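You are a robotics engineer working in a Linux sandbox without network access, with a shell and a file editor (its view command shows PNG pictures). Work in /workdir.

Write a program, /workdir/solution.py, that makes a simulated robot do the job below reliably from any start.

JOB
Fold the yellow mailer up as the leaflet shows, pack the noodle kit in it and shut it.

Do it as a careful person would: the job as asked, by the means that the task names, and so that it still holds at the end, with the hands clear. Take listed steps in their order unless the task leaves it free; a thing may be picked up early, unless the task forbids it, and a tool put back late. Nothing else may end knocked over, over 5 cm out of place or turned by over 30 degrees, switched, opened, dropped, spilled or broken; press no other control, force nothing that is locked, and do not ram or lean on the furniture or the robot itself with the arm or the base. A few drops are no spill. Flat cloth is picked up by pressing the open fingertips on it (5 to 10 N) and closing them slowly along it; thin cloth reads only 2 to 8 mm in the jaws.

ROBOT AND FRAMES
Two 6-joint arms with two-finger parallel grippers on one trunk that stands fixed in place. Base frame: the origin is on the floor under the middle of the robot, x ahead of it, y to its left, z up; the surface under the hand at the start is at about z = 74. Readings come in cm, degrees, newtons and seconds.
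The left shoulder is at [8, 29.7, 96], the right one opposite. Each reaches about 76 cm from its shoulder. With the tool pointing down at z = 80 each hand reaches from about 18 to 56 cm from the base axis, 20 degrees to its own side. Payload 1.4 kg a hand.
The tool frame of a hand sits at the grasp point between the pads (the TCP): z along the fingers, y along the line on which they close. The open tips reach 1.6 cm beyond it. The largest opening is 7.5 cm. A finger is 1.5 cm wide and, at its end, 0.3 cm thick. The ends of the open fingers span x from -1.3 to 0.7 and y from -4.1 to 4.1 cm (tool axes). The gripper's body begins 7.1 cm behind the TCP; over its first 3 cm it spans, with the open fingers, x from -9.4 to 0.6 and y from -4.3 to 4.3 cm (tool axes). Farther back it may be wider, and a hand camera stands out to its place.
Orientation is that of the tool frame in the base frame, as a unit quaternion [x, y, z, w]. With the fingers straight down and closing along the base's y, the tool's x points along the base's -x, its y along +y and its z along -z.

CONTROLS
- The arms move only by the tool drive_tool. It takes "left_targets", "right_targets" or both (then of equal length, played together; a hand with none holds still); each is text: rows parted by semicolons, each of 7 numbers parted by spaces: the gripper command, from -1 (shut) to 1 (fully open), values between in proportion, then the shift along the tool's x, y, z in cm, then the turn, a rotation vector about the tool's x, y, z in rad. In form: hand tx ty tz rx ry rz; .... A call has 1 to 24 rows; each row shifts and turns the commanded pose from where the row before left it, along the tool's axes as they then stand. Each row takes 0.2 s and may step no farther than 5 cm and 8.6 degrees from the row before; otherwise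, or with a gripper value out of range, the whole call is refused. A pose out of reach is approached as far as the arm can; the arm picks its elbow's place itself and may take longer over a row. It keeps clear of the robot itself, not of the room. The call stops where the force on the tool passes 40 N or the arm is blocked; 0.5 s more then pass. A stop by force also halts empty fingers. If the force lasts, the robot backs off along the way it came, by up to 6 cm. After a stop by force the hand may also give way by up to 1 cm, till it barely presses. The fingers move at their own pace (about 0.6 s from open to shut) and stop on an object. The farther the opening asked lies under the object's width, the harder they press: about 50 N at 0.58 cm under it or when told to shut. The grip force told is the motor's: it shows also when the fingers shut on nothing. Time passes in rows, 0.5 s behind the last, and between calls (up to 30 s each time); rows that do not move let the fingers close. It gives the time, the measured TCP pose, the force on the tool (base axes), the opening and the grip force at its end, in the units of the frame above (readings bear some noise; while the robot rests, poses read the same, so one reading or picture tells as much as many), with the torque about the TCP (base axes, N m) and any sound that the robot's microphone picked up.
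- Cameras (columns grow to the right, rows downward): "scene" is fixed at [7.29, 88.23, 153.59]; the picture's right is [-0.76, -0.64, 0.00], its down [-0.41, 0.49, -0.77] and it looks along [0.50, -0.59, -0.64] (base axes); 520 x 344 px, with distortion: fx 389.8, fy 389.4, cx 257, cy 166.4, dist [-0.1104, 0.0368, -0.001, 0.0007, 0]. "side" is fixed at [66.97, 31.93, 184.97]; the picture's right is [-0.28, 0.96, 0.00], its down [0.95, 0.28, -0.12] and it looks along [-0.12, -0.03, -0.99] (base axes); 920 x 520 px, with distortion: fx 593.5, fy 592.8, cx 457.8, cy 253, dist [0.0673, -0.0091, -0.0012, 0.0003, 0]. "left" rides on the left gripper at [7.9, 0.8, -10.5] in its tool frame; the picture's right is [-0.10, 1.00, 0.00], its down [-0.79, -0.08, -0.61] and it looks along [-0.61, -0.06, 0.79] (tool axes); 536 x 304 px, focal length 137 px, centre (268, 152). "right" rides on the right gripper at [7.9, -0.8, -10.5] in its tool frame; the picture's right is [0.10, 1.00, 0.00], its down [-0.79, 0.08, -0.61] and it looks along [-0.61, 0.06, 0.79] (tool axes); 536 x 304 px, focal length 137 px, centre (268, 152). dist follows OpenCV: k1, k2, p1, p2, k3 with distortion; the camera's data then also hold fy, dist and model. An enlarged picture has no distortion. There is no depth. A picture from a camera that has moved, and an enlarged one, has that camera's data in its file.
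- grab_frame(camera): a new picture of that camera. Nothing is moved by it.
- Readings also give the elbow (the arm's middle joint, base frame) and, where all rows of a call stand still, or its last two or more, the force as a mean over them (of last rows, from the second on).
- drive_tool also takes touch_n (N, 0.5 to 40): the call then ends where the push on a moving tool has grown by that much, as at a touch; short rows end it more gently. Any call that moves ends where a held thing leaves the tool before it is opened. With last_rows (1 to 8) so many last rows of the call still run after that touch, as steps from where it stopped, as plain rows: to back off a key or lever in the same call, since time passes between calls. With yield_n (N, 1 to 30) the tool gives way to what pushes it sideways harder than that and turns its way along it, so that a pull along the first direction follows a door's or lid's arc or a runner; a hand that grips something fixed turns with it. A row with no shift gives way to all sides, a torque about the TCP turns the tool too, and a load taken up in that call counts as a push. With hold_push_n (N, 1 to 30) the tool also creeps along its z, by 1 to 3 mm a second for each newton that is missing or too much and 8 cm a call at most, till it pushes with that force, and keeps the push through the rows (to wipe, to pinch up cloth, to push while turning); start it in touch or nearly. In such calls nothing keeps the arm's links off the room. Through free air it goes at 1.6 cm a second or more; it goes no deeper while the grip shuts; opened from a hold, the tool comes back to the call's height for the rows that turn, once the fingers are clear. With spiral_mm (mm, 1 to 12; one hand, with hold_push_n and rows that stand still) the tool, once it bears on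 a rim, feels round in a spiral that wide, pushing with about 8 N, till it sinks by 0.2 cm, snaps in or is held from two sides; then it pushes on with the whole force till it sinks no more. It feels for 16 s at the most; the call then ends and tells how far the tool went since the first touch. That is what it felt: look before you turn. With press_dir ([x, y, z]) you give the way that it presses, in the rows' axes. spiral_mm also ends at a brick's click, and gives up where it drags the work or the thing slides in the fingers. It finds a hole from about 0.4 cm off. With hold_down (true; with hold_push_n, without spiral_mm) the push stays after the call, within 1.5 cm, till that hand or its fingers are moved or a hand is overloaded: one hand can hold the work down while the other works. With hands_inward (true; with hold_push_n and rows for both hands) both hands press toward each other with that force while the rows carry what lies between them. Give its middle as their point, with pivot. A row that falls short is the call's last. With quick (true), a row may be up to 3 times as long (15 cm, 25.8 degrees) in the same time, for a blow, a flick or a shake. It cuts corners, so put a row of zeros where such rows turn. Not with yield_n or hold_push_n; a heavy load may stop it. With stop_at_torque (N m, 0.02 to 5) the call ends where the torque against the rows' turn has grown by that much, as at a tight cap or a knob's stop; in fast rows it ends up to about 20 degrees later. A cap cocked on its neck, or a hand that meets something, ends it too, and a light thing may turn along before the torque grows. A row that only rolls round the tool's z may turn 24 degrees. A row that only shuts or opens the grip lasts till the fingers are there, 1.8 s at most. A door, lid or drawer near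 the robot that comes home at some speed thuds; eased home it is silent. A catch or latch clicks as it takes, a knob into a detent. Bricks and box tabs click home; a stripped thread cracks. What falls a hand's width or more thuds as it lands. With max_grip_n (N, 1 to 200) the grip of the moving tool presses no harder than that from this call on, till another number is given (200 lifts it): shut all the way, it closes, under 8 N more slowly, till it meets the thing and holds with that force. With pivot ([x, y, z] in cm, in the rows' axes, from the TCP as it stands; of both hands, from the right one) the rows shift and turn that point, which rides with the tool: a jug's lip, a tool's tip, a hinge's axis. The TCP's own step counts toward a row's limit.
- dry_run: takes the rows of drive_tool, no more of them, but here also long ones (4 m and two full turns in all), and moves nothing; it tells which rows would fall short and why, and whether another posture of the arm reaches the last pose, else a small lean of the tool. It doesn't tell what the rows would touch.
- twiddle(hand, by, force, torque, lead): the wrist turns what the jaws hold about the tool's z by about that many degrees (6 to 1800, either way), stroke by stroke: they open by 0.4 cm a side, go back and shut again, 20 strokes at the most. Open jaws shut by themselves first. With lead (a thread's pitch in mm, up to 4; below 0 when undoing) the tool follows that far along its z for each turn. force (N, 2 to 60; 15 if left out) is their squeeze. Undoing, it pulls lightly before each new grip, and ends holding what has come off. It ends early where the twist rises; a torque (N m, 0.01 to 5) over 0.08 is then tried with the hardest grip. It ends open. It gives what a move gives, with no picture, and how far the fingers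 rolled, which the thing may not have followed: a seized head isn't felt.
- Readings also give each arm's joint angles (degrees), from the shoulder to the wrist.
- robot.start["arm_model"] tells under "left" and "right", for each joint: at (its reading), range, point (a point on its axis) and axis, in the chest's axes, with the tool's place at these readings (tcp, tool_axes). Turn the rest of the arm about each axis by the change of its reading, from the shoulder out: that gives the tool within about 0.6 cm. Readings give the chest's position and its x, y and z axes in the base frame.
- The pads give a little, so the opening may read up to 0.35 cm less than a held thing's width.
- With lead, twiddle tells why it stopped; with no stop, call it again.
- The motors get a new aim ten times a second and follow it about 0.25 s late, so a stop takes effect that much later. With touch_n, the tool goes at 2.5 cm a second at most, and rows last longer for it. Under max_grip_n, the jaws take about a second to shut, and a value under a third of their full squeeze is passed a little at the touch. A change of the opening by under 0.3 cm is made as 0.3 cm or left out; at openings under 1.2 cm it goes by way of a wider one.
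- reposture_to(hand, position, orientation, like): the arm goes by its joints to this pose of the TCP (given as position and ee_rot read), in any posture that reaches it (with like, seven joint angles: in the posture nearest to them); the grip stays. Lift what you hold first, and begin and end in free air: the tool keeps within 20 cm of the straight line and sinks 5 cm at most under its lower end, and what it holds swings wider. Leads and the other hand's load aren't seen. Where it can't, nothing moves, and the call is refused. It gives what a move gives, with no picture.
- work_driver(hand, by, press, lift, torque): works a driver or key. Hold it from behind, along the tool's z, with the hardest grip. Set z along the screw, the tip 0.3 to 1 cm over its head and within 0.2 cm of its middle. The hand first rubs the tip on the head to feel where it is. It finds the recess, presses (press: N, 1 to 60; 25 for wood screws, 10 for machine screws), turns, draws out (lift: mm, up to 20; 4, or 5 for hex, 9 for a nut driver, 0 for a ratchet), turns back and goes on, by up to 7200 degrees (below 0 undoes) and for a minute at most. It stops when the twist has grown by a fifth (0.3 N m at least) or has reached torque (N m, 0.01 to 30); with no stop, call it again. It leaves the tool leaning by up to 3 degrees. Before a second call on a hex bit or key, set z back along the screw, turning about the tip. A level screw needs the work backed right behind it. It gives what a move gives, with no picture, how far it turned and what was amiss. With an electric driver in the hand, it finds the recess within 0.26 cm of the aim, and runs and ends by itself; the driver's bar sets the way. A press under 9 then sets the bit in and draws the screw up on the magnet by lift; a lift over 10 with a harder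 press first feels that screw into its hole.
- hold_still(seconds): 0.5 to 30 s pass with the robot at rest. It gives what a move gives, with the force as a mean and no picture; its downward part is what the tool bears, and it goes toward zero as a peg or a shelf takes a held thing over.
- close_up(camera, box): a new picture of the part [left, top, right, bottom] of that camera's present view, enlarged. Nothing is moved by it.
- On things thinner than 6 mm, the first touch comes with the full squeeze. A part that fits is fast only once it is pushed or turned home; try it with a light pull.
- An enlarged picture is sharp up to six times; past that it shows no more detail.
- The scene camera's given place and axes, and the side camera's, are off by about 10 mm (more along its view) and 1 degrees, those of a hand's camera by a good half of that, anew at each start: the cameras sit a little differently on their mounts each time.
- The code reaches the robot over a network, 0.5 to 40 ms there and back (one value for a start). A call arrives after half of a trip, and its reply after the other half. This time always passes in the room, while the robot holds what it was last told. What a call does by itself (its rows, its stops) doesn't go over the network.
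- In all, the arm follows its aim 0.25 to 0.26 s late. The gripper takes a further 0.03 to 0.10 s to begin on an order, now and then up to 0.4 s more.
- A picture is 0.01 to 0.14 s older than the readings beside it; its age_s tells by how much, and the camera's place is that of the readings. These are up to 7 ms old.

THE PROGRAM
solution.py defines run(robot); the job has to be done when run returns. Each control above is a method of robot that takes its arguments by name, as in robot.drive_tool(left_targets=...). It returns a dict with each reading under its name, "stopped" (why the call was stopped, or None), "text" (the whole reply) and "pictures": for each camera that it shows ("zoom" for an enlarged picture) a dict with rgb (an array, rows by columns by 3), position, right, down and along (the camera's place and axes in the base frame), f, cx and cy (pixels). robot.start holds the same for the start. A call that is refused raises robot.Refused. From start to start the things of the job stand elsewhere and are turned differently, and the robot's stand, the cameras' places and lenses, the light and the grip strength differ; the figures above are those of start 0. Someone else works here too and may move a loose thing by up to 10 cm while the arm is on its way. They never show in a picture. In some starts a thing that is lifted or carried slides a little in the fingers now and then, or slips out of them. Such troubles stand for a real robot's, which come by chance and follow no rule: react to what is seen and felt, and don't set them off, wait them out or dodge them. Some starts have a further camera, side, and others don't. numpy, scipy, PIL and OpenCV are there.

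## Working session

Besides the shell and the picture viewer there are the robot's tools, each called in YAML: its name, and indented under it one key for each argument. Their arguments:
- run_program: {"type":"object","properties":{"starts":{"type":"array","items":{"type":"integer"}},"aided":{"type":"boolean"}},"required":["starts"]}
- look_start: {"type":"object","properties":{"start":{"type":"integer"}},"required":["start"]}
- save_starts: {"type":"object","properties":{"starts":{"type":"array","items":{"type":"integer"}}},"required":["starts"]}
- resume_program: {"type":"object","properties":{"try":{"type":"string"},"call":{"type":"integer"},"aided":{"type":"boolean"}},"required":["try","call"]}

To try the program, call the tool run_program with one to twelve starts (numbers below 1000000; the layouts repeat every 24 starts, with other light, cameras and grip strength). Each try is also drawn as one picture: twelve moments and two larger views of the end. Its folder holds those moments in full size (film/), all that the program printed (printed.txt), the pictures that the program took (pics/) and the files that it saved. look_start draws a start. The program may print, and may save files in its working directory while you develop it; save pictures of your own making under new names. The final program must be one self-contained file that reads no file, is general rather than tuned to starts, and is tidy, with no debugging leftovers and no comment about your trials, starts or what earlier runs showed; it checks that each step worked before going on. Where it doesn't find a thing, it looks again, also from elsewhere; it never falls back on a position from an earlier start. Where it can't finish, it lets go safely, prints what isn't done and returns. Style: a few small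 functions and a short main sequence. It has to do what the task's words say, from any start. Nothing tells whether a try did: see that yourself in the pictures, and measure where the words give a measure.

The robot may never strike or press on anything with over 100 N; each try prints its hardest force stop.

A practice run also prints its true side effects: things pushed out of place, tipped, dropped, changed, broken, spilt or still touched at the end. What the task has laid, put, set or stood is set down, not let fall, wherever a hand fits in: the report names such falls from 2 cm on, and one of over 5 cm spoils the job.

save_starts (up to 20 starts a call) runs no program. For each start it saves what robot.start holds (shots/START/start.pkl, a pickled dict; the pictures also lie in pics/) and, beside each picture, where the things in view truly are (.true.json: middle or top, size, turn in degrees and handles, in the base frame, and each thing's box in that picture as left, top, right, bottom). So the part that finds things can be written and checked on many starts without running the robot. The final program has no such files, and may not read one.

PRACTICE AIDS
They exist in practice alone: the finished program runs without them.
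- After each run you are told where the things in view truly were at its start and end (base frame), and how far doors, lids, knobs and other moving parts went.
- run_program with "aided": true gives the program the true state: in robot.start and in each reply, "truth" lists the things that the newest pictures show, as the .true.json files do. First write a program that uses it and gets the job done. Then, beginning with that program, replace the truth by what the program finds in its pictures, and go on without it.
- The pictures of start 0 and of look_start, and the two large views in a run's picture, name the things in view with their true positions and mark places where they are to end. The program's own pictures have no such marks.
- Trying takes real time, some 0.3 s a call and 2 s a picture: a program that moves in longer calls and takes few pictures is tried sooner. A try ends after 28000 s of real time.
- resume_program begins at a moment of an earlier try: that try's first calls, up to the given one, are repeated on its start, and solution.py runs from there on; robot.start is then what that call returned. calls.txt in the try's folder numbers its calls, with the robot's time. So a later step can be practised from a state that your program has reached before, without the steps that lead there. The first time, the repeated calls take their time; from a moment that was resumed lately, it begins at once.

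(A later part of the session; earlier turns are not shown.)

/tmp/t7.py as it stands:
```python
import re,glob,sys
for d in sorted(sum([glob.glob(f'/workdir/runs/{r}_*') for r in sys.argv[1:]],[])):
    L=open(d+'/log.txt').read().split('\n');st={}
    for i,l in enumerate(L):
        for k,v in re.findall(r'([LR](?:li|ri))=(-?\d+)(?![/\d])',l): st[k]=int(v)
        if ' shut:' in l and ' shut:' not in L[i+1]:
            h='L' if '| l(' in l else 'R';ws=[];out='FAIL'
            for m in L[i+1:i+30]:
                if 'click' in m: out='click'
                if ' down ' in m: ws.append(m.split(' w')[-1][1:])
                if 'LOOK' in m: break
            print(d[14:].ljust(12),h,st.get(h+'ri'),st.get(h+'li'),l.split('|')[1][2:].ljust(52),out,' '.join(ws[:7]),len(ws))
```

```bash
cd /workdir; for d in runs/147_*; do echo "## $d"; grep -B5 ' pried ' $d/log.txt | grep -E 'free|felt|pry|pried' | sed -E 's/M\([^)]*\)//; s/\| r//' | cut -c1-110 | awk '{printf "%s  ", $0} /pried/{print ""}' | sed -E 's/  +/ /g' | cut -c1-330; done; python3 /tmp/t7.py 147 | cut -c1-110; grep -h ' eased' runs/147*/log.txt | grep -v 'eased 0.0' 
```

```text
## runs/147_start16
 free ('r', np.float64(-0.2), 0) felt ('r', np.float64(-0.36), 8) #163 pry down: (2.6 -14.9 -0.1) lag(0.0 0.1 -0.4) F(-2 -1 8) w0.03 #165 pry in: (2.5 -14.2 -0.1) lag(0.1 3.8 -0.5) F(-0 -11 14) #167 pried 45 3 2.5 table -0.14: ba=42 fr=12 (2.9 -9.3 13.4) lag(0.0 2.7 -0.1) F(-1 -8 5) 
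## runs/147_start17
 free ('r', np.float64(-0.29), 2) felt ('r', np.float64(-0.67), 10) #150 pry down: (2.9 -14.3 -0.1) lag(0.1 0.1 -0.5) F(-1 -1 8) w0.03 #152 pry in: (2.7 -13.6 -0.1) lag(0.2 3.7 -0.5) F(-0 -12 13) #154 pried 45 3 2.5 table -0.13: ba=42 fr=14 (2.9 -8.8 13.6) lag(0.1 2.6 -0.3) F(-1 -7 6) 
## runs/147_start26
 free ('r', np.float64(-0.2), 1) felt ('r', np.float64(-0.37), 5) #165 pry down: (2.3 -14.2 -0.1) lag(0.3 -0.0 -0.4) F(-0 -1 5) w0.04 #167 pry in: (2.4 -13.0 -0.1) lag(0.2 3.0 -0.4) F(-2 -10 10) #169 pried 45 3 2.5 table -0.13: ba=42 fr=14 (2.6 -8.8 13.6) lag(0.2 2.5 -0.2) F(-1 -7 4) 
## runs/147_start29
 free ('r', np.float64(-0.35), 0) felt ('r', np.float64(-0.35), 7) #164 pry down: (2.6 -14.5 -0.2) lag(0.0 0.0 -0.4) F(-2 -1 7) #166 pry in: (2.5 -13.8 -0.1) lag(0.2 3.7 -0.4) F(-0 -12 12) #168 pried 45 3 2.5 table -0.15: ba=42 fr=12 (2.9 -9.0 13.5) lag(0.0 2.5 -0.2) F(-0 -8 6) 
## runs/147_start31
 free ('r', np.float64(-0.15), 0) felt ('r', np.float64(-0.41), 6) #162 pry down: (2.7 -14.4 -0.1) lag(-0.1 -0.0 -0.4) F(-2 -2 7) #164 pry in: (2.6 -13.8 -0.1) lag(0.1 3.7 -0.4) F(-0 -12 14) #166 pried 45 3 2.5 table -0.09: (3.2 -4.8 13.3) lag(-0.3 0.0 0.1) F(-2 -2 -1) 
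 free ('r', np.float64(-0.1), 1) felt ('r', np.float64(-0.15), 6) #175 pry down: (3.0 -14.6 -0.2) lag(0.0 0.1 -0.6) F(-2 -2 13) #177 pry in: (2.9 -13.9 -0.1) lag(0.1 4.2 -0.6) F(0 -13 19) #179 pried 45 3 3.0 table -0.35: ba=31 fr=62 (3.0 -6.0 13.0) lag(0.0 0.6 0.2) F(-2 -4 1) 
## runs/147_start32
 free ('r', np.float64(-0.18), 0) felt ('r', np.float64(-0.52), 9) #177 pry down: (2.8 -14.1 0.0) lag(0.0 -0.1 -0.4) F(-2 -2 8) #179 pry in: (2.6 -13.5 0.0) lag(0.2 3.6 -0.4) F(-1 -12 14) #181 pried 45 3 2.5 table 0.02: ba=42 fr=14 (3.0 -8.7 13.7) lag(0.1 2.5 -0.2) F(-0 -7 5) 
## runs/147_start33
 free ('r', np.float64(0.05), 0) felt ('r', np.float64(-0.17), 5) #162 pry down: (2.7 -14.2 -0.1) lag(0.1 -0.1 -0.3) F(0 -1 10) #164 pry in: (2.6 -13.6 -0.1) lag(0.2 3.5 -0.4) F(0 -11 13) #166 pried 45 3 2.5 table -0.03: ba=42 fr=12 (2.8 -8.8 13.6) lag(0.2 2.6 -0.1) F(0 -7 4) 
## runs/147_start35
 free ('r', np.float64(-0.03), 1) felt ('r', np.float64(-0.25), 5) #223 pry down: (2.8 -14.6 -0.3) lag(0.0 0.0 -0.4) F(-1 -0 9) w0.03 #225 pry in: (2.7 -13.9 -0.2) lag(0.2 3.7 -0.4) F(0 -13 17) #227 pried 45 3 2.5 table -0.25: (3.0 -5.0 13.3) lag(-0.1 0.2 -0.0) F(-1 -1 -1) w0.03 
 free ('r', np.float64(-0.16), 1) felt ('r', np.float64(-0.28), 5) #237 pry down: (2.9 -14.7 -0.3) lag(0.1 0.1 -0.6) F(-2 -2 11) w0.04 #239 pry in: (2.7 -14.1 -0.3) lag(0.2 4.4 -0.6) F(0 -14 18) #241 pried 45 3 3.0 table -0.52: ba=32 fr=55 (2.7 -6.4 13.0) lag(0.2 1.1 -0.0) F(-1 -3 0) 
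## runs/147_start36
 free ('r', np.float64(-0.19), 0) felt ('r', np.float64(-0.27), 4) #146 pry down: (2.8 -14.4 -0.2) lag(0.0 -0.1 -0.4) F(-0 -2 9) w0.04 #148 pry in: (2.9 -12.9 -0.2) lag(-0.1 2.7 -0.4) F(-1 -8 10) #150 pried 45 3 2.5 table -0.23: ba=44 fr=10 (2.9 -8.7 13.5) lag(-0.1 2.1 -0.3) F(-2 -6 4) 
## runs/147_start37
 free ('r', np.float64(-0.02), 0) felt ('r', np.float64(-0.11), 4) #131 pry down: (2.5 -14.4 -0.2) lag(0.3 0.1 -0.3) F(-2 -1 9) #133 pry in: (2.5 -13.9 -0.2) lag(0.4 3.9 -0.3) F(-1 -12 17) #135 pried 45 3 2.5 table -0.09: ba=32 fr=51 (2.5 -7.0 13.2) lag(0.4 1.2 0.2) F(-3 -4 1) 
## runs/147_start39
 free ('r', np.float64(-0.1), 0) felt ('r', np.float64(-0.33), 6) #184 pry down: (2.9 -14.4 -0.2) lag(0.1 0.1 -0.4) F(-2 -1 8) #186 pry in: (2.7 -13.8 -0.2) lag(0.3 3.8 -0.4) F(0 -11 15) #188 pried 45 3 2.5 table -0.17: ba=42 fr=11 (3.0 -8.9 13.2) lag(0.3 2.5 0.1) F(-2 -7 4) 
## runs/147_start43
 free ('r', np.float64(-0.05), 1) felt ('r', np.float64(-0.19), 4) #160 pry down: (3.1 -14.0 -0.1) lag(-0.3 -0.3 -0.4) F(0 -0 12) #162 pry in: (3.0 -13.4 -0.0) lag(-0.2 3.4 -0.4) F(1 -13 15) #164 pried 45 3 2.5 table -0.01: ba=2 fr=25 (3.2 -4.2 13.4) lag(-0.4 -0.2 0.0) F(-1 -2 -0) 
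 free ('r', np.float64(-0.06), 0) felt ('r', np.float64(-0.22), 5) #173 pry down: (3.1 -13.8 -0.1) lag(-0.3 -0.4 -0.6) F(-1 -1 12) #175 pry in: ba=-0 fr=30 (3.0 -13.3 -0.1) lag(-0.2 3.8 -0.6) F(1 -15 19) #177 pried 45 3 3.0 table -0.28: ba=42 fr=50 (3.1 -5.7 13.3) lag(-0.3 0.0 -0.1) F(-2 -3 -1) 
 free ('r', np.float64(-0.17), 0) felt ('r', np.float64(-0.25), 4) #186 pry down: ba=9 fr=31 (3.2 -13.9 -0.0) lag(-0.4 -0.5 -0.5) F(-2 -2 9) #188 pry in: ba=2 fr=53 (3.0 -13.2 0.0) lag(-0.2 3.6 -0.5) F(1 -13 13) #190 pried 60 8 2.8 table -0.10: ba=40 (3.1 -5.7 13.4) lag(-0.4 -0.0 0.0) F(-2 -3 -0) 
 free ('r', np.float64(-0.15), 1) felt ('r', np.float64(-0.42), 11) #200 pry down: ba=7 fr=38 (3.1 -13.9 -0.2) lag(-0.3 -0.3 -0.7) F(-5 -4 19) #202 pry in: (3.0 -13.4 -0.1) lag(-0.2 3.8 -0.8) F(-2 -14 26) #204 pried 75 5 2.8 table -0.53: ba=41 fr=52 (3.1 -5.7 12.9) lag(-0.3 -0.1 0.0) F(-1 -3 -1) 
147_start16  L 70 110 (-10.4 -1.8 2.8) lag(0.1 -0.4 -0.3) F(-0 1 7) w0.58  click .64 .64 .64 3
147_start16  R 76 104 (10.7 -1.8 2.8) lag(0.1 -0.5 -0.3) F(-1 0 7) w0.58   click .61 .61 .61 .70 .64 5
147_start17  L 69 111 (-10.6 -2.0 2.8) lag(-0.3 -0.4 -0.2) F(1 1 5) w0.57  click .63 .63 .63 3
147_start17  R 70 110 (10.2 -1.1 3.8) lag(0.3 -1.3 -1.3) F(1 -1 7) w0.60   click .63 .63 .63 .63 .69 .66 .75 7
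147_start26  L 70 110 (-10.4 -2.1 2.8) lag(-0.2 -0.2 -0.3) F(-0 1 6) w0.56 click .64 .64 .64 .64 4
147_start26  R 72 108 (10.6 -2.5 2.7) lag(0.0 0.1 -0.2) F(-1 1 5) w0.56    click .60 .60 .60 .68 .64 5
147_start29  L 71 109 (-10.3 -2.1 2.8) lag(-0.3 -0.1 -0.3) F(1 2 7) w0.58  click .65 .65 .65 3
147_start29  R 69 111 (10.4 -1.7 2.7) lag(0.1 -0.3 -0.2) F(0 -1 7) w0.58   click .65 .65 2
147_start31  L 80 101 (-10.4 -1.6 3.0) lag(-0.1 -0.3 -0.4) F(0 -1 4) w0.60 click .63 .63 .66 3
147_start31  R 75 105 (10.4 -1.7 2.8) lag(-0.1 -0.4 -0.3) F(0 0 5) w0.60   click .66 .66 2
147_start32  L 74 106 (-10.7 -1.8 2.9) lag(-0.1 -0.5 -0.4) F(1 -0 7) w0.57 click .65 .65 .65 3
147_start32  R 71 109 (10.3 -1.7 2.8) lag(0.1 -0.4 -0.3) F(0 1 7) w0.60    click .65 .65 .65 3
147_start33  L 73 107 (-10.6 -1.9 3.0) lag(-0.2 -0.3 -0.4) F(2 2 7) w0.58  click .65 .65 .68 3
147_start33  R 77 103 (10.4 -1.6 2.9) lag(0.0 -0.3 -0.4) F(-0 1 9) w0.58   click .61 .61 .61 .68 .65 5
147_start35  L 71 109 (-10.4 -2.2 2.3) lag(-0.2 -0.1 0.2) F(2 -0 4) w0.58  click .64 .64 .64 3
147_start35  R 73 107 (10.4 -2.0 3.0) lag(0.2 -0.2 -0.5) F(-1 0 7) w0.59   click .64 .64 .65 3
147_start36  L 69 111 (-10.4 -1.8 2.6) lag(-0.3 -0.4 -0.1) F(1 1 5) w0.58  click .62 .64 .64 3
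147_start36  R 72 108 (10.3 -2.2 2.9) lag(0.3 -0.0 -0.4) F(-2 2 6) w0.58   click .62 .65 .65 3
147_start37  L 70 111 (-10.5 -1.9 3.0) lag(-0.3 -0.4 -0.4) F(-0 1 7) w0.56 click .63 .63 .63 .66 4
147_start37  R 67 113 (10.4 -2.2 2.8) lag(-0.0 -0.1 -0.3) F(1 1 11) w0.56  click .63 .66 .66 3
147_start39  L 69 111 (-10.5 -2.2 2.8) lag(-0.1 0.2 -0.3) F(1 1 8) w0.59   click .62 .62 .66 3
147_start39  R 72 108 (10.3 -1.9 2.7) lag(-0.1 -0.1 -0.2) F(0 1 8) w0.59   click .62 .66 2
147_start43  L 68 112 (-10.6 -2.0 2.5) lag(-0.1 -0.1 0.0) F(-0 1 5) w0.58  click .63 .64 2
147_start43  R 73 107 (10.3 -1.7 2.6) lag(0.0 -0.6 -0.1) F(2 0 5) w0.60    click .66 .67 2
```

```bash
cd /workdir; sed -n '/== raise/,/== right ears/p' runs/147_start43/log.txt | cut -c1-170; grep -B3 -A2 'leant' runs/14[56]*/log.txt | cut -c1-200
```

```text
== raise @213 t=395
  free ('r', np.float64(0.08), 1)
  felt ('r', np.float64(-0.75), 5)
touch right 0.25
#224 under: M(41.4 0.9 -2 0) ba=9 fr=36  | l(0.1 29.7 0.8) lag(0.2 0.0 0.4) F(1 0 -1)
#235 swept: ba=129  | l(-0.0 4.3 3.6) lag(-0.1 0.1 0.1) F(0 2 1)
#242 over 144 tip 143: LBea=-28 RBea=-28 ba=149 li=-8 tu=-2  | l(-0.1 3.2 2.5) lag(-0.1 -0.1 -0.0) F(-2 4 7)
  !#243  the right forearm leant on something, up to 7 N
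#248 LOOK 0.87 (41.3 0.8 358) err(-0.1 0.0 -0.4) ba=88/89 LBea=-16/-13 RBea=-15/-13
== back @248 t=470
  free ('l', np.float64(0.06), 3)
  felt ('l', np.float64(-0.16), 8)
touch left 0.86
#256 under: M(41.8 1.3 -2 0) LBea=-13 RBea=-13 ba=88 li=1  | r(3.2 -11.4 1.2) lag(-0.3 -0.4 -0.0) F(1 -1 0)
#260 swept: fr=114  | r(3.5 -5.3 3.6) lag(-0.6 -0.0 0.3) F(1 -2 -0)
#266 over 142 tip 141: LFea=-6 RFea=-6 fr=141  | r(3.6 -3.9 2.6) lag(-0.6 0.1 0.0) F(0 -3 4)
#273 LOOK 0.96 (41.7 1.5 358) err(-0.1 0.1 -0.4) fr=82/84
== front @273 t=537
#280 LOOK 1.03 (42.0 -0.1 -89) err(-0.0 0.1 0.4)
#294 ear: M(41.9 -0.2 -89 0) LFea=-0 RFea=155 fr=86  | r(6.3 -4.0 1.8) lag(0.3 -0.7 0.1) F(2 2 0) w0.06
#309 ear: RBea=165 RFea=92 ba=76  | r(6.0 5.3 2.1) lag(0.5 -0.4 -0.2) F(0 -0 1) w0.07
#316 LOOK 0.95 (42.1 -0.0 -89) err(-0.0 0.2 -0.1) ba=76/76? RBea=96/99 RFea=90/92
== right ears @316 t=630
runs/145_start14/log.txt-#607 KIT [41.7  4.1 75.9] 101 fit [-0.7 -1.3  0.   0.   4.8] score 1512/4489 err [ 2.5  0.8 -3.5] 18 tilt 23
runs/145_start14/log.txt-#610 kit gripped: M(37.7 6.3 -93 17) ba=85 li=-6 tu=-10  | r(1.6 3.6 2.7) lag(0.4 0.5 -1.4) F(0 -1 9) w6.54
runs/145_start14/log.txt-#615 KIT [44.3  4.2 75.9] 115 fit [-0.2 -1.8  0.   0.   7.2] score 2324/4225 err [ 2.3  1.4 -3.3] 14 tilt 23
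runs/145_start14/log.txt:  !#617  the right forearm leant on something, up to 11 N
runs/145_start14/log.txt-#618 kit gripped: M(41.4 3.8 -72 27) li=-1 tu=24  | r(-0.3 4.2 3.5) lag(0.8 -1.3 -2.2) F(2 0 15) w6.78
runs/145_start14/log.txt-  !#619  right hand out of reach, approached as far as the arm can: row 1 (row 1: the arm can't take that pose from this posture; short by 0.0 cm and 5.0 degrees)
--
runs/146_start14/log.txt-#252 under: M(41.6 0.9 -3 0) fr=23  | l(-0.3 29.6 0.9) lag(0.2 0.0 0.3) F(1 1 -0)
runs/146_start14/log.txt-#263 swept: ba=128  | l(-0.1 4.4 3.8) lag(-0.1 0.1 -0.0) F(1 1 0)
runs/146_start14/log.txt-#271 over 146 tip 143: LBea=-27 RBea=-27 ba=149 li=-4  | l(-0.1 3.1 2.6) lag(-0.0 -0.1 -0.2) F(-0 4 6)
runs/146_start14/log.txt:  !#272  the right forearm leant on something, up to 4 N
runs/146_start14/log.txt-#277 LOOK 0.85 (41.3 0.8 357) err(-0.3 0.1 -0.1) ba=85/88 fr=17/23 LBea=-11/-12 RBea=-11/-12
runs/146_start14/log.txt-== back @277 t=532
--
runs/146_start27/log.txt-#220 under: fr=22  | l(0.1 29.9 0.7) lag(0.1 0.0 0.5) F(0 2 -1)
runs/146_start27/log.txt-#231 swept: ba=126  | l(0.0 4.5 3.7) lag(-0.2 0.0 0.1) F(-0 1 0)
runs/146_start27/log.txt-#239 over 146 tip 144: LBea=-28 RBea=-28 ba=150 li=-5  | l(-0.0 3.2 2.5) lag(-0.1 -0.1 -0.1) F(-1 3 7)
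runs/146_start27/log.txt:  !#240  the right forearm leant on something, up to 5 N
runs/146_start27/log.txt-#245 LOOK 0.85 (40.7 1.0 357) err(-0.3 0.2 -0.9) ba=89/89 fr=16/22 LBea=-11/-13 RBea=-11/-13
runs/146_start27/log.txt-== back @245 t=479
--
runs/146_start30/log.txt-#217 under: fr=24  | l(-0.1 29.8 0.9) lag(0.3 0.0 0.3) F(1 1 -1)
runs/146_start30/log.txt-#228 swept: ba=128  | l(0.0 4.4 3.7) lag(0.0 0.1 0.0) F(1 1 2)
runs/146_start30/log.txt-#236 over 146 tip 143: LBea=-27 RBea=-27 ba=149 li=-7  | l(-0.0 3.2 2.6) lag(0.1 -0.1 -0.2) F(-1 4 8)
runs/146_start30/log.txt:  !#237  the right forearm leant on something, up to 5 N
runs/146_start30/log.txt-#242 LOOK 1.00 (40.6 0.8 359) err(-0.1 -0.1 -0.4) ba=88/88 LBea=-14/-12 RBea=-11/-12
runs/146_start30/log.txt-== back @242 t=470
```

```bash
cd /workdir; grep -E '^==|\| r\(|  !|free' runs/147_start17/log.txt | sed -E 's/ M\([^)]*\)//; s/:.*\| r/ r/' | cut -c1-90 | awk 'NR>12' | awk '{printf "%-80s", $0} NR%2==0{print ""}' | head -60
```

```text
#150 pry down r(2.9 -14.3 -0.1) lag(0.1 0.1 -0.5) F(-1 -1 8) w0.03              #152 pry in r(2.7 -13.6 -0.1) lag(0.2 3.7 -0.5) F(-0 -12 13)                    
#154 pried 45 3 2.5 table -0.13 r(2.9 -8.8 13.6) lag(0.1 2.6 -0.3) F(-1 -7 6)   #159 under r(3.3 -9.7 1.4) lag(0.1 -0.0 -0.2) F(-2 -0 0)                        
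  free ('l', np.float64(-0.47), 7)                                              #170 swept r(2.8 -8.3 3.5) lag(0.0 0.5 0.6) F(1 -3 -4)                          
== raise @177 t=338                                                               free ('r', np.float64(-0.12), 0)                                              
== back @213 t=414                                                                free ('l', np.float64(0.08), 0)                                               
#222 under r(3.5 -11.4 1.4) lag(-0.1 0.0 -0.2) F(1 1 1) w0.06                   #226 swept r(3.7 -5.2 3.6) lag(-0.2 0.3 0.3) F(-1 -2 -1) w0.06                  
#235 over 148 tip 143 r(3.7 -3.6 2.4) lag(-0.2 0.5 -0.1) F(-1 -5 6) w0.06       == front @242 t=482                                                             
#263 ear r(6.8 -4.3 2.0) lag(-0.1 -0.5 -0.1) F(1 1 -0)                          #278 ear r(6.6 4.9 2.1) lag(0.0 -0.1 -0.2) F(1 -0 1)                            
== right ears @285 t=574                                                        == left ears @327 t=661                                                         
== left up @351 t=702                                                           #361 under r(22.1 -1.9 1.3) lag(-0.0 -0.2 -0.1) F(-0 -1 1)                      
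#368 swept r(12.1 -1.7 5.2) lag(-0.0 -0.2 -0.2) F(0 -1 0)                       == right up @375 t=743                                                          
  !#409  left hand out of reach, approached as far as the arm can: row 4 (row 4: the arm w  !#412  left hand out of reach, approached as far as the arm can: row 2 (row 2: the arm w
  !#413 stopped (left hand): the held thing left the tool; the commanded pose is now the m  !#414  left hand out of reach, approached as far as the arm can: row 1 (row 1: the arm w
  !#416  left hand out of reach, approached as far as the arm can: row 1 (row 1: the arm w  !#418  left hand out of reach, approached as far as the arm can: row 1 (row 1: the arm w
  !#430  heard: click, click                                                    == left side @438 t=819                                                         
#447 wing held r(12.8 6.8 14.5) lag(0.4 -0.3 -1.0) F(-0 -0 1) w0.15             #449 wing back r(12.6 7.6 14.7) lag(0.4 -0.3 -1.2) F(-1 -1 -0) w0.15            
#451 stood r(17.3 7.7 18.5) lag(0.2 -0.5 -0.9) F(-0 -2 -1) w4.05                #459 swept r(11.8 -1.3 9.1) lag(0.5 -0.8 -0.5) F(0 0 -1)                        
#461 (20, 2.6, 60) r(9.9 -1.4 8.3) lag(0.6 -0.7 -1.1) F(2 1 1) w3.72            #463 (40, 2.8, 58) r(9.4 -1.2 7.6) lag(0.5 -0.8 -1.1) F(4 -1 3) w4.86           
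#465 (60, 3.1, 55) r(8.9 -1.0 6.6) lag(0.3 -1.1 -1.0) F(6 -2 4) w5.73           #467 (90, 3.5, 48) r(8.6 -1.1 4.9) lag(0.1 -1.2 -0.6) F(4 1 1) w5.70            
#469 (120, 3.9, 36) r(8.7 -1.0 4.0) lag(0.1 -1.3 -0.9) F(4 1 4) w4.47           #471 (142, 4.1, 16) r(9.1 -1.1 3.7) lag(0.2 -1.3 -0.9) F(2 1 -0) w2.91          
#473 (158, 4.2, -9) r(9.5 -1.1 3.8) lag(0.5 -1.2 -1.1) F(2 -1 0) w2.55          #475 shut r(10.2 -1.1 3.8) lag(0.3 -1.3 -1.3) F(1 -1 7) w0.60                   
#479 eased 0.0 r(10.2 -0.9 4.2) lag(0.0 -0.3 -0.5) F(1 -1 -5) w0.63             #481 down 0.3 r(10.2 -0.9 4.2) lag(0.0 -0.3 -0.7) F(1 -0 -3) w0.63              
#483 down 0.6 r(10.2 -1.0 4.1) lag(-0.0 -0.2 -0.9) F(1 -1 -1) w0.63             #485 down 0.8 r(10.2 -1.0 3.9) lag(0.0 -0.2 -0.9) F(1 -0 0) w0.63               
#487 down 1.0 r(10.3 -1.0 3.8) lag(-0.1 -0.3 -1.0) F(1 -1 5) w0.63              #489 down 1.1 r(10.2 -1.0 3.7) lag(0.1 -0.2 -1.1) F(3 -3 4) w0.69               
#491 down 1.2 r(10.2 -1.0 3.7) lag(-0.1 -0.2 -1.1) F(0 -1 8) w0.66                !#492  heard: click, click                                                    
#493 down 1.3 r(10.2 -1.0 3.6) lag(0.1 -0.2 -1.1) F(4 -4 6) w0.75               == right side @500 t=893                                                        
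#508 kit gripped r(25.3 24.3 2.3) lag(0.5 -0.7 -1.0) F(-1 1 1) w5.58            #523 kit over r(-1.0 0.0 4.8) lag(0.4 -0.7 -1.1) F(-1 1 -1) w5.58               
#528 kit in r(-0.9 0.1 14.0) lag(0.3 -0.8 -1.0) F(-0 0 -0) w7.50                == pack @536 t=951                                                              
#539 wings pinched r(13.0 6.3 14.6) lag(0.3 -0.7 -1.1) F(0 -1 -0) w0.15         #542 wings in r(9.0 3.3 14.6) lag(0.0 -1.1 -1.4) F(2 -0 1) w0.15                
== wings @547 t=975                                                             #557 pressed r(6.2 6.2 14.6) lag(0.2 -0.6 -1.2) F(-0 -1 -0) w2.04               
== right wing @563 t=1012                                                       == left wing @579 t=1049                                                        
#583 tuck pinched r(0.9 5.2 20.5) lag(0.1 -0.5 -1.2) F(-2 1 2) w0.15            #586 tuck over r(0.9 9.1 18.7) lag(0.4 -0.8 -3.1) F(1 -1 4) w0.15               
== tuck @591 t=1081                                                               !posture #592 right [ 24.3  50.8   0.   29.8  82.1  57.2 -57.4] [ 24.  50.  31.  81. -33
#594 [ 0. 62.  2.] r(1.5 5.9 21.4) lag(0.3 -0.6 -1.3) F(-0 2 1) w4.74           #596 [  0. 100.   1.] r(1.5 5.1 19.3) lag(0.3 -0.6 -1.4) F(-0 3 2) w4.29        
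#598 [ 15. 112.] r(1.3 2.2 17.4) lag(0.4 -0.7 -1.5) F(-0 2 2) w3.42             #600 [ 30 120] r(1.1 0.1 15.4) lag(0.8 -0.8 -1.7) F(-0 1 2) w3.42               
#602 [ 45 120] r(1.3 -1.9 13.2) lag(0.9 -0.8 -1.5) F(0 -1 3) w3.42              #604 [ 55 120] r(1.3 -3.0 11.6) lag(0.9 -0.7 -1.4) F(-1 0 2) w3.45              
#606 [ 62 120] r(1.3 -3.6 10.5) lag(1.0 -0.7 -1.5) F(-0 -2 1) w3.42             #608 [ 69 120] r(1.3 -4.1 9.3) lag(1.0 -0.7 -1.5) F(-0 -1 2) w3.42              
#610 [ 75 115] r(1.4 -4.5 8.2) lag(0.9 -0.9 -1.5) F(-1 0 1) w3.48               #613 CAUGHT r(1.2 -6.5 8.8) lag(0.7 -1.6 -1.4) F(1 -1 0) w7.50                  
#621 [75. 96.  2.] r(1.5 -4.9 8.8) lag(0.7 -0.9 -1.5) F(1 -1 2) w5.40           #623 [ 55. 100.   1.] r(1.9 -3.8 11.8) lag(0.5 -0.9 -1.1) F(0 0 -0) w4.80       
#625 [ 55. 112.] r(1.6 -4.0 11.8) lag(0.5 -0.8 -1.3) F(0 -1 0) w3.96            #627 [ 55 120] r(1.8 -4.0 11.4) lag(0.5 -0.6 -1.2) F(1 -1 0) w3.66              
#629 [ 62 120] r(1.7 -4.6 10.3) lag(0.7 -0.6 -1.2) F(0 -0 1) w3.66              #631 [ 69 120] r(1.7 -5.0 9.1) lag(0.7 -0.7 -1.2) F(-0 1 2) w3.39               
#633 [ 75 115] r(1.6 -5.5 8.2) lag(0.9 -0.9 -1.4) F(0 0 0) w3.66                #636 opened r(1.7 -7.4 8.8) lag(0.8 -1.5 -1.4) F(0 -0 1) w7.47                  
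#638 press 82 r(1.7 -8.0 8.1) lag(0.8 -1.4 -1.4) F(-0 0 0) w7.47                #640 press 84 r(1.7 -8.1 7.8) lag(0.8 -1.4 -1.5) F(-1 1 2) w7.47                
#642 press 86 r(1.7 -8.1 7.5) lag(0.8 -1.4 -1.5) F(-0 2 2) w7.47                #644 press 88 r(1.7 -8.1 7.2) lag(0.8 -1.4 -1.4) F(-1 -0 1) w7.44               
#646 press 90 r(1.7 -8.2 6.8) lag(0.8 -1.3 -1.3) F(-1 0 2) w7.44                #648 press 92 r(1.7 -8.2 6.5) lag(0.8 -1.3 -1.4) F(0 1 1) w7.47                 
#650 press 94 r(1.7 -8.2 6.2) lag(0.8 -1.3 -1.5) F(2 -0 4) w7.44                #652 press 96 r(1.7 -8.0 6.1) lag(0.9 -1.4 -1.6) F(3 -2 8) w7.44                
#654 press 98 r(1.8 -8.0 6.0) lag(1.2 -1.6 -1.9) F(3 -1 10) w7.44               == shut @660 t=1154                                                             
```

```bash
cd /workdir; sed -n '/== right up/,/== left side/p' runs/147_start17/log.txt | cut -c1-420; grep -c 'out of reach' runs/14[67]*/log.txt | grep -v ':0'; grep -h 'out of reach, app' runs/14[67]*/log.txt | grep -v 'arm would' | cut -c1-250 | head
```

```text
== right up @375 t=743
#381 LOOK 1.03 (42.1 0.1 -90) err(-0.1 0.1 -1.0)
#384 wing held: M(42.3 0.0 -89 0) Rsi=34 ba=90  | l(-13.3 6.8 13.5) lag(0.0 -0.1 -0.0) F(0 -1 -0) w0.15
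#386 wing back: Lwi=-17  | l(-13.0 7.6 13.6) lag(-0.0 -0.1 -0.1) F(0 -3 1) w0.15
#388 stood: Lwi=-4 ba=87  | l(-17.6 7.4 17.7) lag(0.1 -0.0 -0.0) F(1 -2 -0) w4.05
#396 swept: M(42.3 0.0 -90 0) Lsi=80 ba=85  | l(-12.5 -2.2 8.3) lag(-0.0 0.0 0.3) F(-0 0 -1)
#398 (20, 2.6, 60): Lli=12 Lri=14 Lsi=90  | l(-10.7 -2.3 7.2) lag(0.0 0.1 -0.0) F(-2 2 0) w3.69
#400 (40, 2.8, 58): LBea=91 Lli=13 Lri=32  | l(-10.0 -2.2 6.6) lag(-0.1 0.1 -0.1) F(-2 1 1) w4.92
#402 (60, 3.1, 55): Lri=50  | l(-9.4 -2.2 5.8) lag(-0.0 0.1 -0.2) F(-2 -1 1) w5.70
#404 (90, 3.5, 48): LFea=90 Lli=10 Lri=84  | l(-8.8 -2.1 4.3) lag(0.0 -0.1 0.0) F(-2 -0 0) w5.64
#406 (120, 3.9, 36): Lli=23 Lri=101  | l(-8.9 -2.0 3.2) lag(0.0 -0.1 -0.1) F(-1 0 3) w4.41
#408 (142, 4.1, 16): Lli=41  | l(-9.2 -2.0 2.8) lag(-0.1 -0.2 -0.0) F(-0 -2 2) w3.15
  !#409  left hand out of reach, approached as far as the arm can: row 4 (row 4: the arm would meet the other arm; short by 0.1 cm and 3.0 degrees)
#411 (158, 4.2, -9): Lli=51 Lri=103  | l(-9.6 -2.0 2.8) lag(-0.0 -0.0 -0.0) F(1 0 1) w2.67
  !#412  left hand out of reach, approached as far as the arm can: row 2 (row 2: the arm would meet the other arm; short by 0.3 cm and 1.0 degrees)
  !#413 stopped (left hand): the held thing left the tool; the commanded pose is now the measured one stopped (left hand): the held thing left the tool; the commanded pose is now the measured one
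  !#414  left hand out of reach, approached as far as the arm can: row 1 (row 1: the arm would meet the other arm; short by 0.8 cm and 3.0 degrees)
  !#416  left hand out of reach, approached as far as the arm can: row 1 (row 1: the arm would meet the other arm; short by 0.7 cm and 3.0 degrees)
  !#418  left hand out of reach, approached as far as the arm can: row 1 (row 1: the arm would meet the other arm; short by 0.6 cm and 3.0 degrees)
#421 shut: M(42.5 -0.4 -90 0) Lli=111 Lri=69  | l(-10.6 -2.0 2.8) lag(-0.3 -0.4 -0.2) F(1 1 5) w0.57
#425 eased 0.0:  | l(-10.5 -2.0 2.8) lag(-0.0 -0.0 -0.1) F(0 -0 1) w0.63
#427 down 0.3: Lli=108 Lri=72  | l(-10.6 -1.9 2.7) lag(0.0 -0.0 -0.3) F(-0 0 5) w0.63
#429 down 0.6: Lli=101 Lri=79  | l(-10.5 -2.0 2.6) lag(-0.0 0.0 -0.4) F(0 -2 8) w0.63
  !#430  heard: click, click
#431 down 0.8: Lli=92 Lri=88  | l(-10.5 -2.0 2.5) lag(-0.0 0.0 -0.5) F(-1 -2 11) w0.63
#438 LOOK 1.01 (42.5 -0.2 -91) err(0.0 -0.0 -0.6) ba=86/87? LBea=85/90 Lli=93/92 Lri=93/88 Lsi=86/90 Lwi=0/-4
== left side @438 t=819
runs/146_start14/log.txt:4
runs/146_start28/log.txt:2
runs/147_start17/log.txt:5
```

```bash
cd /workdir; for d in 147_start32 146_start18 146_start32 147_start29; do sed -n '/== right side/,/== pack/p' runs/$d/log.txt | grep -v LOOK | cut -c1-150; done
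```

```text
== right side @511 t=922
#515 KIT [ 66.6 -24.5  75.9] 2 fit [-0.4  1.3  0.   0.   2. ] score 3119/3728 err [ 0.2 -0.2  0. ] 0 tilt 0
#519 kit gripped: M(42.6 0.1 -89 0)  | r(25.0 23.7 1.4) lag(0.1 -0.2 -0.1) F(1 -2 0) w5.59
#524 KIT [ 42.2 -21.1  86. ] -86 fit [-3.7  0.   2.1 27.2  0. ] score 1827/4240 err [-0.4  3.   1.8] 2 tilt 7
  trouble, kit goes back: the noodle kit has slipped
#528 kit in:  | r(23.7 -0.8 11.9) lag(0.2 -0.2 -0.1) F(-0 0 -0) w7.49
kit [42.5, -24.0, 75.9] -88.00 0 seen local [24.09 -0.52  0.  ] 1.00
#535 KIT [66.9 41.3 71.1] 75 fit [ -39.7   27.4   -2.1 -130.2   73.4] score 0/0 err [24.4 65.3 -4.8] -17 tilt 0
#537 KIT [47.9  1.5 77.1] -108 fit [  0.4   5.8   2.  -56.7 -12.8] score 0/0 err [ 5.4 25.5  1.2] -20 tilt 0
#541 KIT [ 31.3 -32.3  75.9] 17 fit [-20.7   5.5   0.    0.   16.7] score 0/0 err [-11.2  -8.3   0. ] -75 tilt 0
#543 KIT [ 42.7 -24.   75.9] 90 fit [-0.3  1.2  0.   0.  -5.9] score 4991/5789 err [0.2 0.  0. ] -2 tilt 0
#547 KIT [ 42.4 -24.   75.9] 92 fit [ 0.2  1.1  0.   0.  -4. ] score 3311/3940 err [-0.1  0.   0. ] 0 tilt 0
#552 kit gripped:  | r(24.0 -0.5 1.5) lag(0.0 -0.1 -0.2) F(-0 0 2) w5.59
#557 KIT [ 42.5 -23.6  84. ] -88 fit [-0.   0.  -0.2  2.5  0. ] score 6266/7023 err [-0.1  0.2  0.1] 0 tilt 7
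#561 KIT [41.9  0.7 84.3] -89 fit [ 0.1  0.  -0.1  2.   0. ] score 5951/7069 err [-0.   0.1  0.2] -1 tilt 9
#565 KIT [42.   0.4 84.2] -89 fit [ 0.3  0.  -0.2 -0.1  0. ] score 6073/7152 err [ 0.1 -0.2  0.2] -1 tilt 9
#567 kit over:  | r(-0.7 -0.6 3.1) lag(-0.1 -0.1 -0.1) F(-0 -0 0) w5.59
kit [42.0, 0.6, 77.3] -88.00 8 seen local [-0.51 -0.59  0.  ] 1.00
#569 KIT [42.   0.8 77.4] -89 fit [-0.   0.  -0.3  2.3  0. ] score 6211/6928 err [-0.   0.2  0.1] -1 tilt 8
#572 kit in: M(42.3 0.2 -89 0)  | r(-0.8 0.0 12.1) lag(0.1 -0.4 0.2) F(-1 -0 -2) w7.49
kit [41.9, 0.7, 76.1] -88.00 0 seen local [-0.51 -0.39  0.  ] 1.00
#579 KIT [42.1  0.8 76.1] -88 fit [-0.5  0.3  0.2  2.1  0.5] score 2975/3250 err [ 0.2  0.1 -0. ] 0 tilt 0
== pack @580 t=1041
== right side @513 t=951
#517 KIT [ 66.4 -25.2  75.9] 4 fit [-0.6 -0.9  0.   0.   4.4] score 3228/3943 err [-0.2 -0.3  0. ] -1 tilt 0
#521 kit gripped:  | r(26.6 23.0 1.2) lag(0.1 -0.1 0.1) F(-0 -0 -1) w5.60
#526 KIT [ 42.9 -23.1  83.6] -88 fit [-0.   0.  -0.1  0.8  0. ] score 3441/3864 err [ 0.1 -0.1 -0.1] 0 tilt 8
#530 KIT [41.5  1.5 86.5] -85 fit [-0.9  0.   2.7 19.   0. ] score 5745/6186 err [-0.3  0.3  2.8] 2 tilt 8
  trouble, kit goes back: the noodle kit has slipped
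#534 kit in:  | r(23.9 -0.9 11.5) lag(0.2 -0.0 0.3) F(0 -0 -1) w7.49
kit [42.6, -23.2, 75.9] 92.00 0 seen local [23.89 -0.83  0.  ] 0.00
#541 KIT [66.9 35.4 71.7] 62 fit [ -32.8   27.4   -2.1 -109.9   78.8] score 0/0 err [24.3 58.6 -4.2] -30 tilt 0
#543 KIT [ 56.9 -12.8  46.7] -64 fit [ 14.   14.2 -29.2  -0.5  23.6] score 0/0 err [ 14.3  10.4 -29.2] 24 tilt 0
#547 KIT [ 35.3 -32.5  75.9] 168 fit [17.  -0.2  0.   0.   0.2] score 0/0 err [-7.3 -9.3  0. ] 76 tilt 0
#549 KIT [ 43.  -23.5  75.9] 93 fit [-0.  -0.7  0.   0.   8.7] score 4330/5177 err [ 0.4 -0.3  0. ] 1 tilt 0
#553 KIT [ 42.7 -23.1  75.9] 92 fit [ 0.4 -0.4  0.   0.  -3.6] score 4026/4473 err [0.1 0.1 0. ] 0 tilt 0
#558 kit gripped:  | r(23.6 -0.7 1.2) lag(0.2 0.0 0.1) F(-0 0 -0) w5.60
#563 KIT [ 42.7 -23.5  83.7] -88 fit [ 0.3  0.  -0.2  1.1  0. ] score 7045/7599 err [ 0.1 -0.1 -0.2] 0 tilt 7
#567 KIT [41.9  1.1 84. ] -88 fit [ 0.5  0.  -0.1  0.   0. ] score 7167/7525 err [ 0.1 -0.2  0.1] 0 tilt 8
#577 KIT [41.9  1.3 83.8] -88 fit [ 0.4  0.  -0.2  0.3  0. ] score 7244/7463 err [ 0.2 -0.1  0.1] 0 tilt 8
#579 kit over:  | r(-0.9 -0.6 2.8) lag(-0.1 0.2 0.2) F(0 -0 -1) w5.60
kit [41.8, 1.3, 77.2] 92.00 8 seen local [-0.63 -0.78  0.  ] 0.00
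#581 KIT [41.8  1.1 77.4] -88 fit [0.4 0.  0.1 1.1 0. ] score 7316/7521 err [ 0.  -0.2  0.2] 0 tilt 8
#584 kit in: M(41.8 0.5 -90 0)  | r(-1.3 0.4 11.8) lag(0.1 -0.0 0.5) F(-0 0 -1) w7.49
kit [41.3, 1.2, 76.1] 91.00 0 seen local [-0.7 -0.5  0. ] 1.00
#591 KIT [41.3  1.1 76.5] -89 fit [-0.4 -0.1  0.6 -0.2  0.5] score 3339/3421 err [ 0.  -0.1  0.4] 0 tilt 0
== pack @592 t=1097
== right side @752 t=1263
#756 KIT [ 66.6 -25.   75.9] 5 fit [-0.4  0.8  0.   0.   4.6] score 2949/3563 err [-0.  -0.2  0. ] 0 tilt 0
#760 kit gripped:  | r(27.1 22.6 1.3) lag(0.3 0.3 0.0) F(-0 2 1) w5.59
#765 KIT [ 41.9 -23.   84. ] -88 fit [ 0.4  0.   0.1 -0.8  0. ] score 1971/3449 err [-0.1 -0.7  0.1] 0 tilt 7
#769 KIT [40.6  2.8 86.4] -86 fit [-1.   0.   2.6 17.6  0. ] score 4640/5470 err [-0.4  0.2  2.6] 1 tilt 8
  trouble, kit goes back: the noodle kit has slipped
#773 kit in:  | r(23.5 -1.7 11.6) lag(0.3 0.3 0.2) F(1 -1 -1) w7.49
kit [42.1, -22.2, 75.9] -87.00 0 seen local [23.36 -1.42  0.  ] 0.00
#780 KIT [65.9 40.3 71.8] 64 fit [ -36.8   27.2   -1.8 -114.2   69.8] score 0/0 err [23.8 62.5 -4.1] -29 tilt 0
#782 KIT [173.9 248.2   6. ] 34 fit [-240.5  143.1  -68.8 -739.2  940. ] score 0/0 err [131.8 270.4 -69.9] -59 tilt 0
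#786 KIT [ 32.3 -30.1  75.9] 125 fit [ 20.7  -3.3   0.    0.  -43.3] score 0/0 err [-9.8 -7.9  0. ] 32 tilt 0
#788 KIT [ 43.8 -22.1  75.9] 93 fit [-0.1 -1.5  0.   0.  -2.6] score 5794/6749 err [1.7 0.1 0. ] 0 tilt 0
#792 KIT [ 42.  -22.2  75.9] 92 fit [ 0.   1.1  0.   0.  -3.9] score 3640/4313 err [-0.1 -0.   0. ] -1 tilt 0
#797 kit gripped:  | r(22.9 -1.8 1.2) lag(0.4 0.2 0.1) F(0 -0 -0) w5.59
#802 KIT [ 41.8 -22.7  84. ] -88 fit [0.4 0.  0.  1.5 0. ] score 6800/7716 err [-0.2  0.1 -0. ] -1 tilt 7
#806 KIT [41.2  2.2 83.8] -88 fit [ 0.4  0.  -0.2  0.7  0. ] score 6605/7397 err [ 0.1  0.2 -0.2] 0 tilt 8
#810 KIT [41.1  1.9 83.7] -88 fit [ 0.4  0.  -0.2  0.8  0. ] score 6674/7382 err [ 0.1  0.1 -0. ] 0 tilt 8
#812 kit over:  | r(-1.1 -1.0 2.8) lag(0.2 0.3 0.2) F(0 -0 -1) w5.59
kit [41.3, 1.8, 77.4] -88.00 8 seen local [-0.65 -0.97  0.  ] -1.00
#814 KIT [41.2  1.9 77.3] -88 fit [ 0.3  0.  -0.1  2.3  0. ] score 6814/7597 err [-0.1  0.1 -0.1] 0 tilt 8
#817 kit in: M(41.6 1.2 -89 0) fr=89  | r(-1.4 -0.1 12.0) lag(0.5 0.1 0.3) F(0 -0 -0) w7.49
kit [40.9, 1.6, 76.1] -88.00 0 seen local [-0.41 -0.69  0.  ] 1.00
#824 KIT [41.1  1.8 76.2] -89 fit [-0.6  0.1  0.3  5.6  0.3] score 3118/3378 err [0.2 0.2 0.1] -1 tilt 0
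== pack @825 t=1390
== right side @493 t=894
#497 KIT [ 66.3 -24.9  75.9] 6 fit [-0.3  1.   0.   0.  -5.8] score 3007/3566 err [-0.3 -0.2  0. ] 1 tilt 0
#501 kit gripped:  | r(24.9 24.5 1.4) lag(0.0 -0.2 -0.1) F(-0 -2 -0) w5.64
#506 KIT [ 41.4 -24.5  83.5] -90 fit [ 0.1  0.  -0.3 -0.   0. ] score 2079/3342 err [ 0.1 -0.5  0. ] 1 tilt 8
#510 KIT [41.2  0.1 83.8] -89 fit [-0.2  0.  -0.2  1.2  0. ] score 2869/3296 err [0.2 0.  0.2] 2 tilt 8
#514 KIT [41.3  0.  84. ] -89 fit [-0.   0.  -0.1  1.3  0. ] score 2767/3389 err [ 0.1 -0.1  0.4] 2 tilt 8
#516 kit over:  | r(-0.2 -0.7 2.7) lag(-0.3 0.2 0.1) F(1 0 0) w5.64
kit [41.3, 0.3, 76.8] -90.00 8 seen local [-0.2 -0.7  0. ] 0.00
#518 KIT [41.3  0.7 76.9] -89 fit [-0.5  0.  -0.4  1.6  0. ] score 2150/2958 err [0.  0.4 0.1] 1 tilt 8
  !#519 stopped in row 3 (right hand): the force on the tool changed by as much as was asked; the commanded pose now lies on the row's line, as far al
#521 kit in: M(41.7 0.1 -91 0)  | r(-0.4 -0.3 12.5) lag(0.1 0.1 0.2) F(1 -0 -0) w7.51
kit [41.4, 0.5, 76.1] -90.00 0 seen local [-0.39 -0.31  0.  ] 1.00
#528 KIT [41.6  0.3 76.4] -90 fit [-0.5  0.4  0.5  1.   1.4] score 2692/2936 err [ 0.2 -0.2  0.3] 0 tilt 0
== pack @529 t=952
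```

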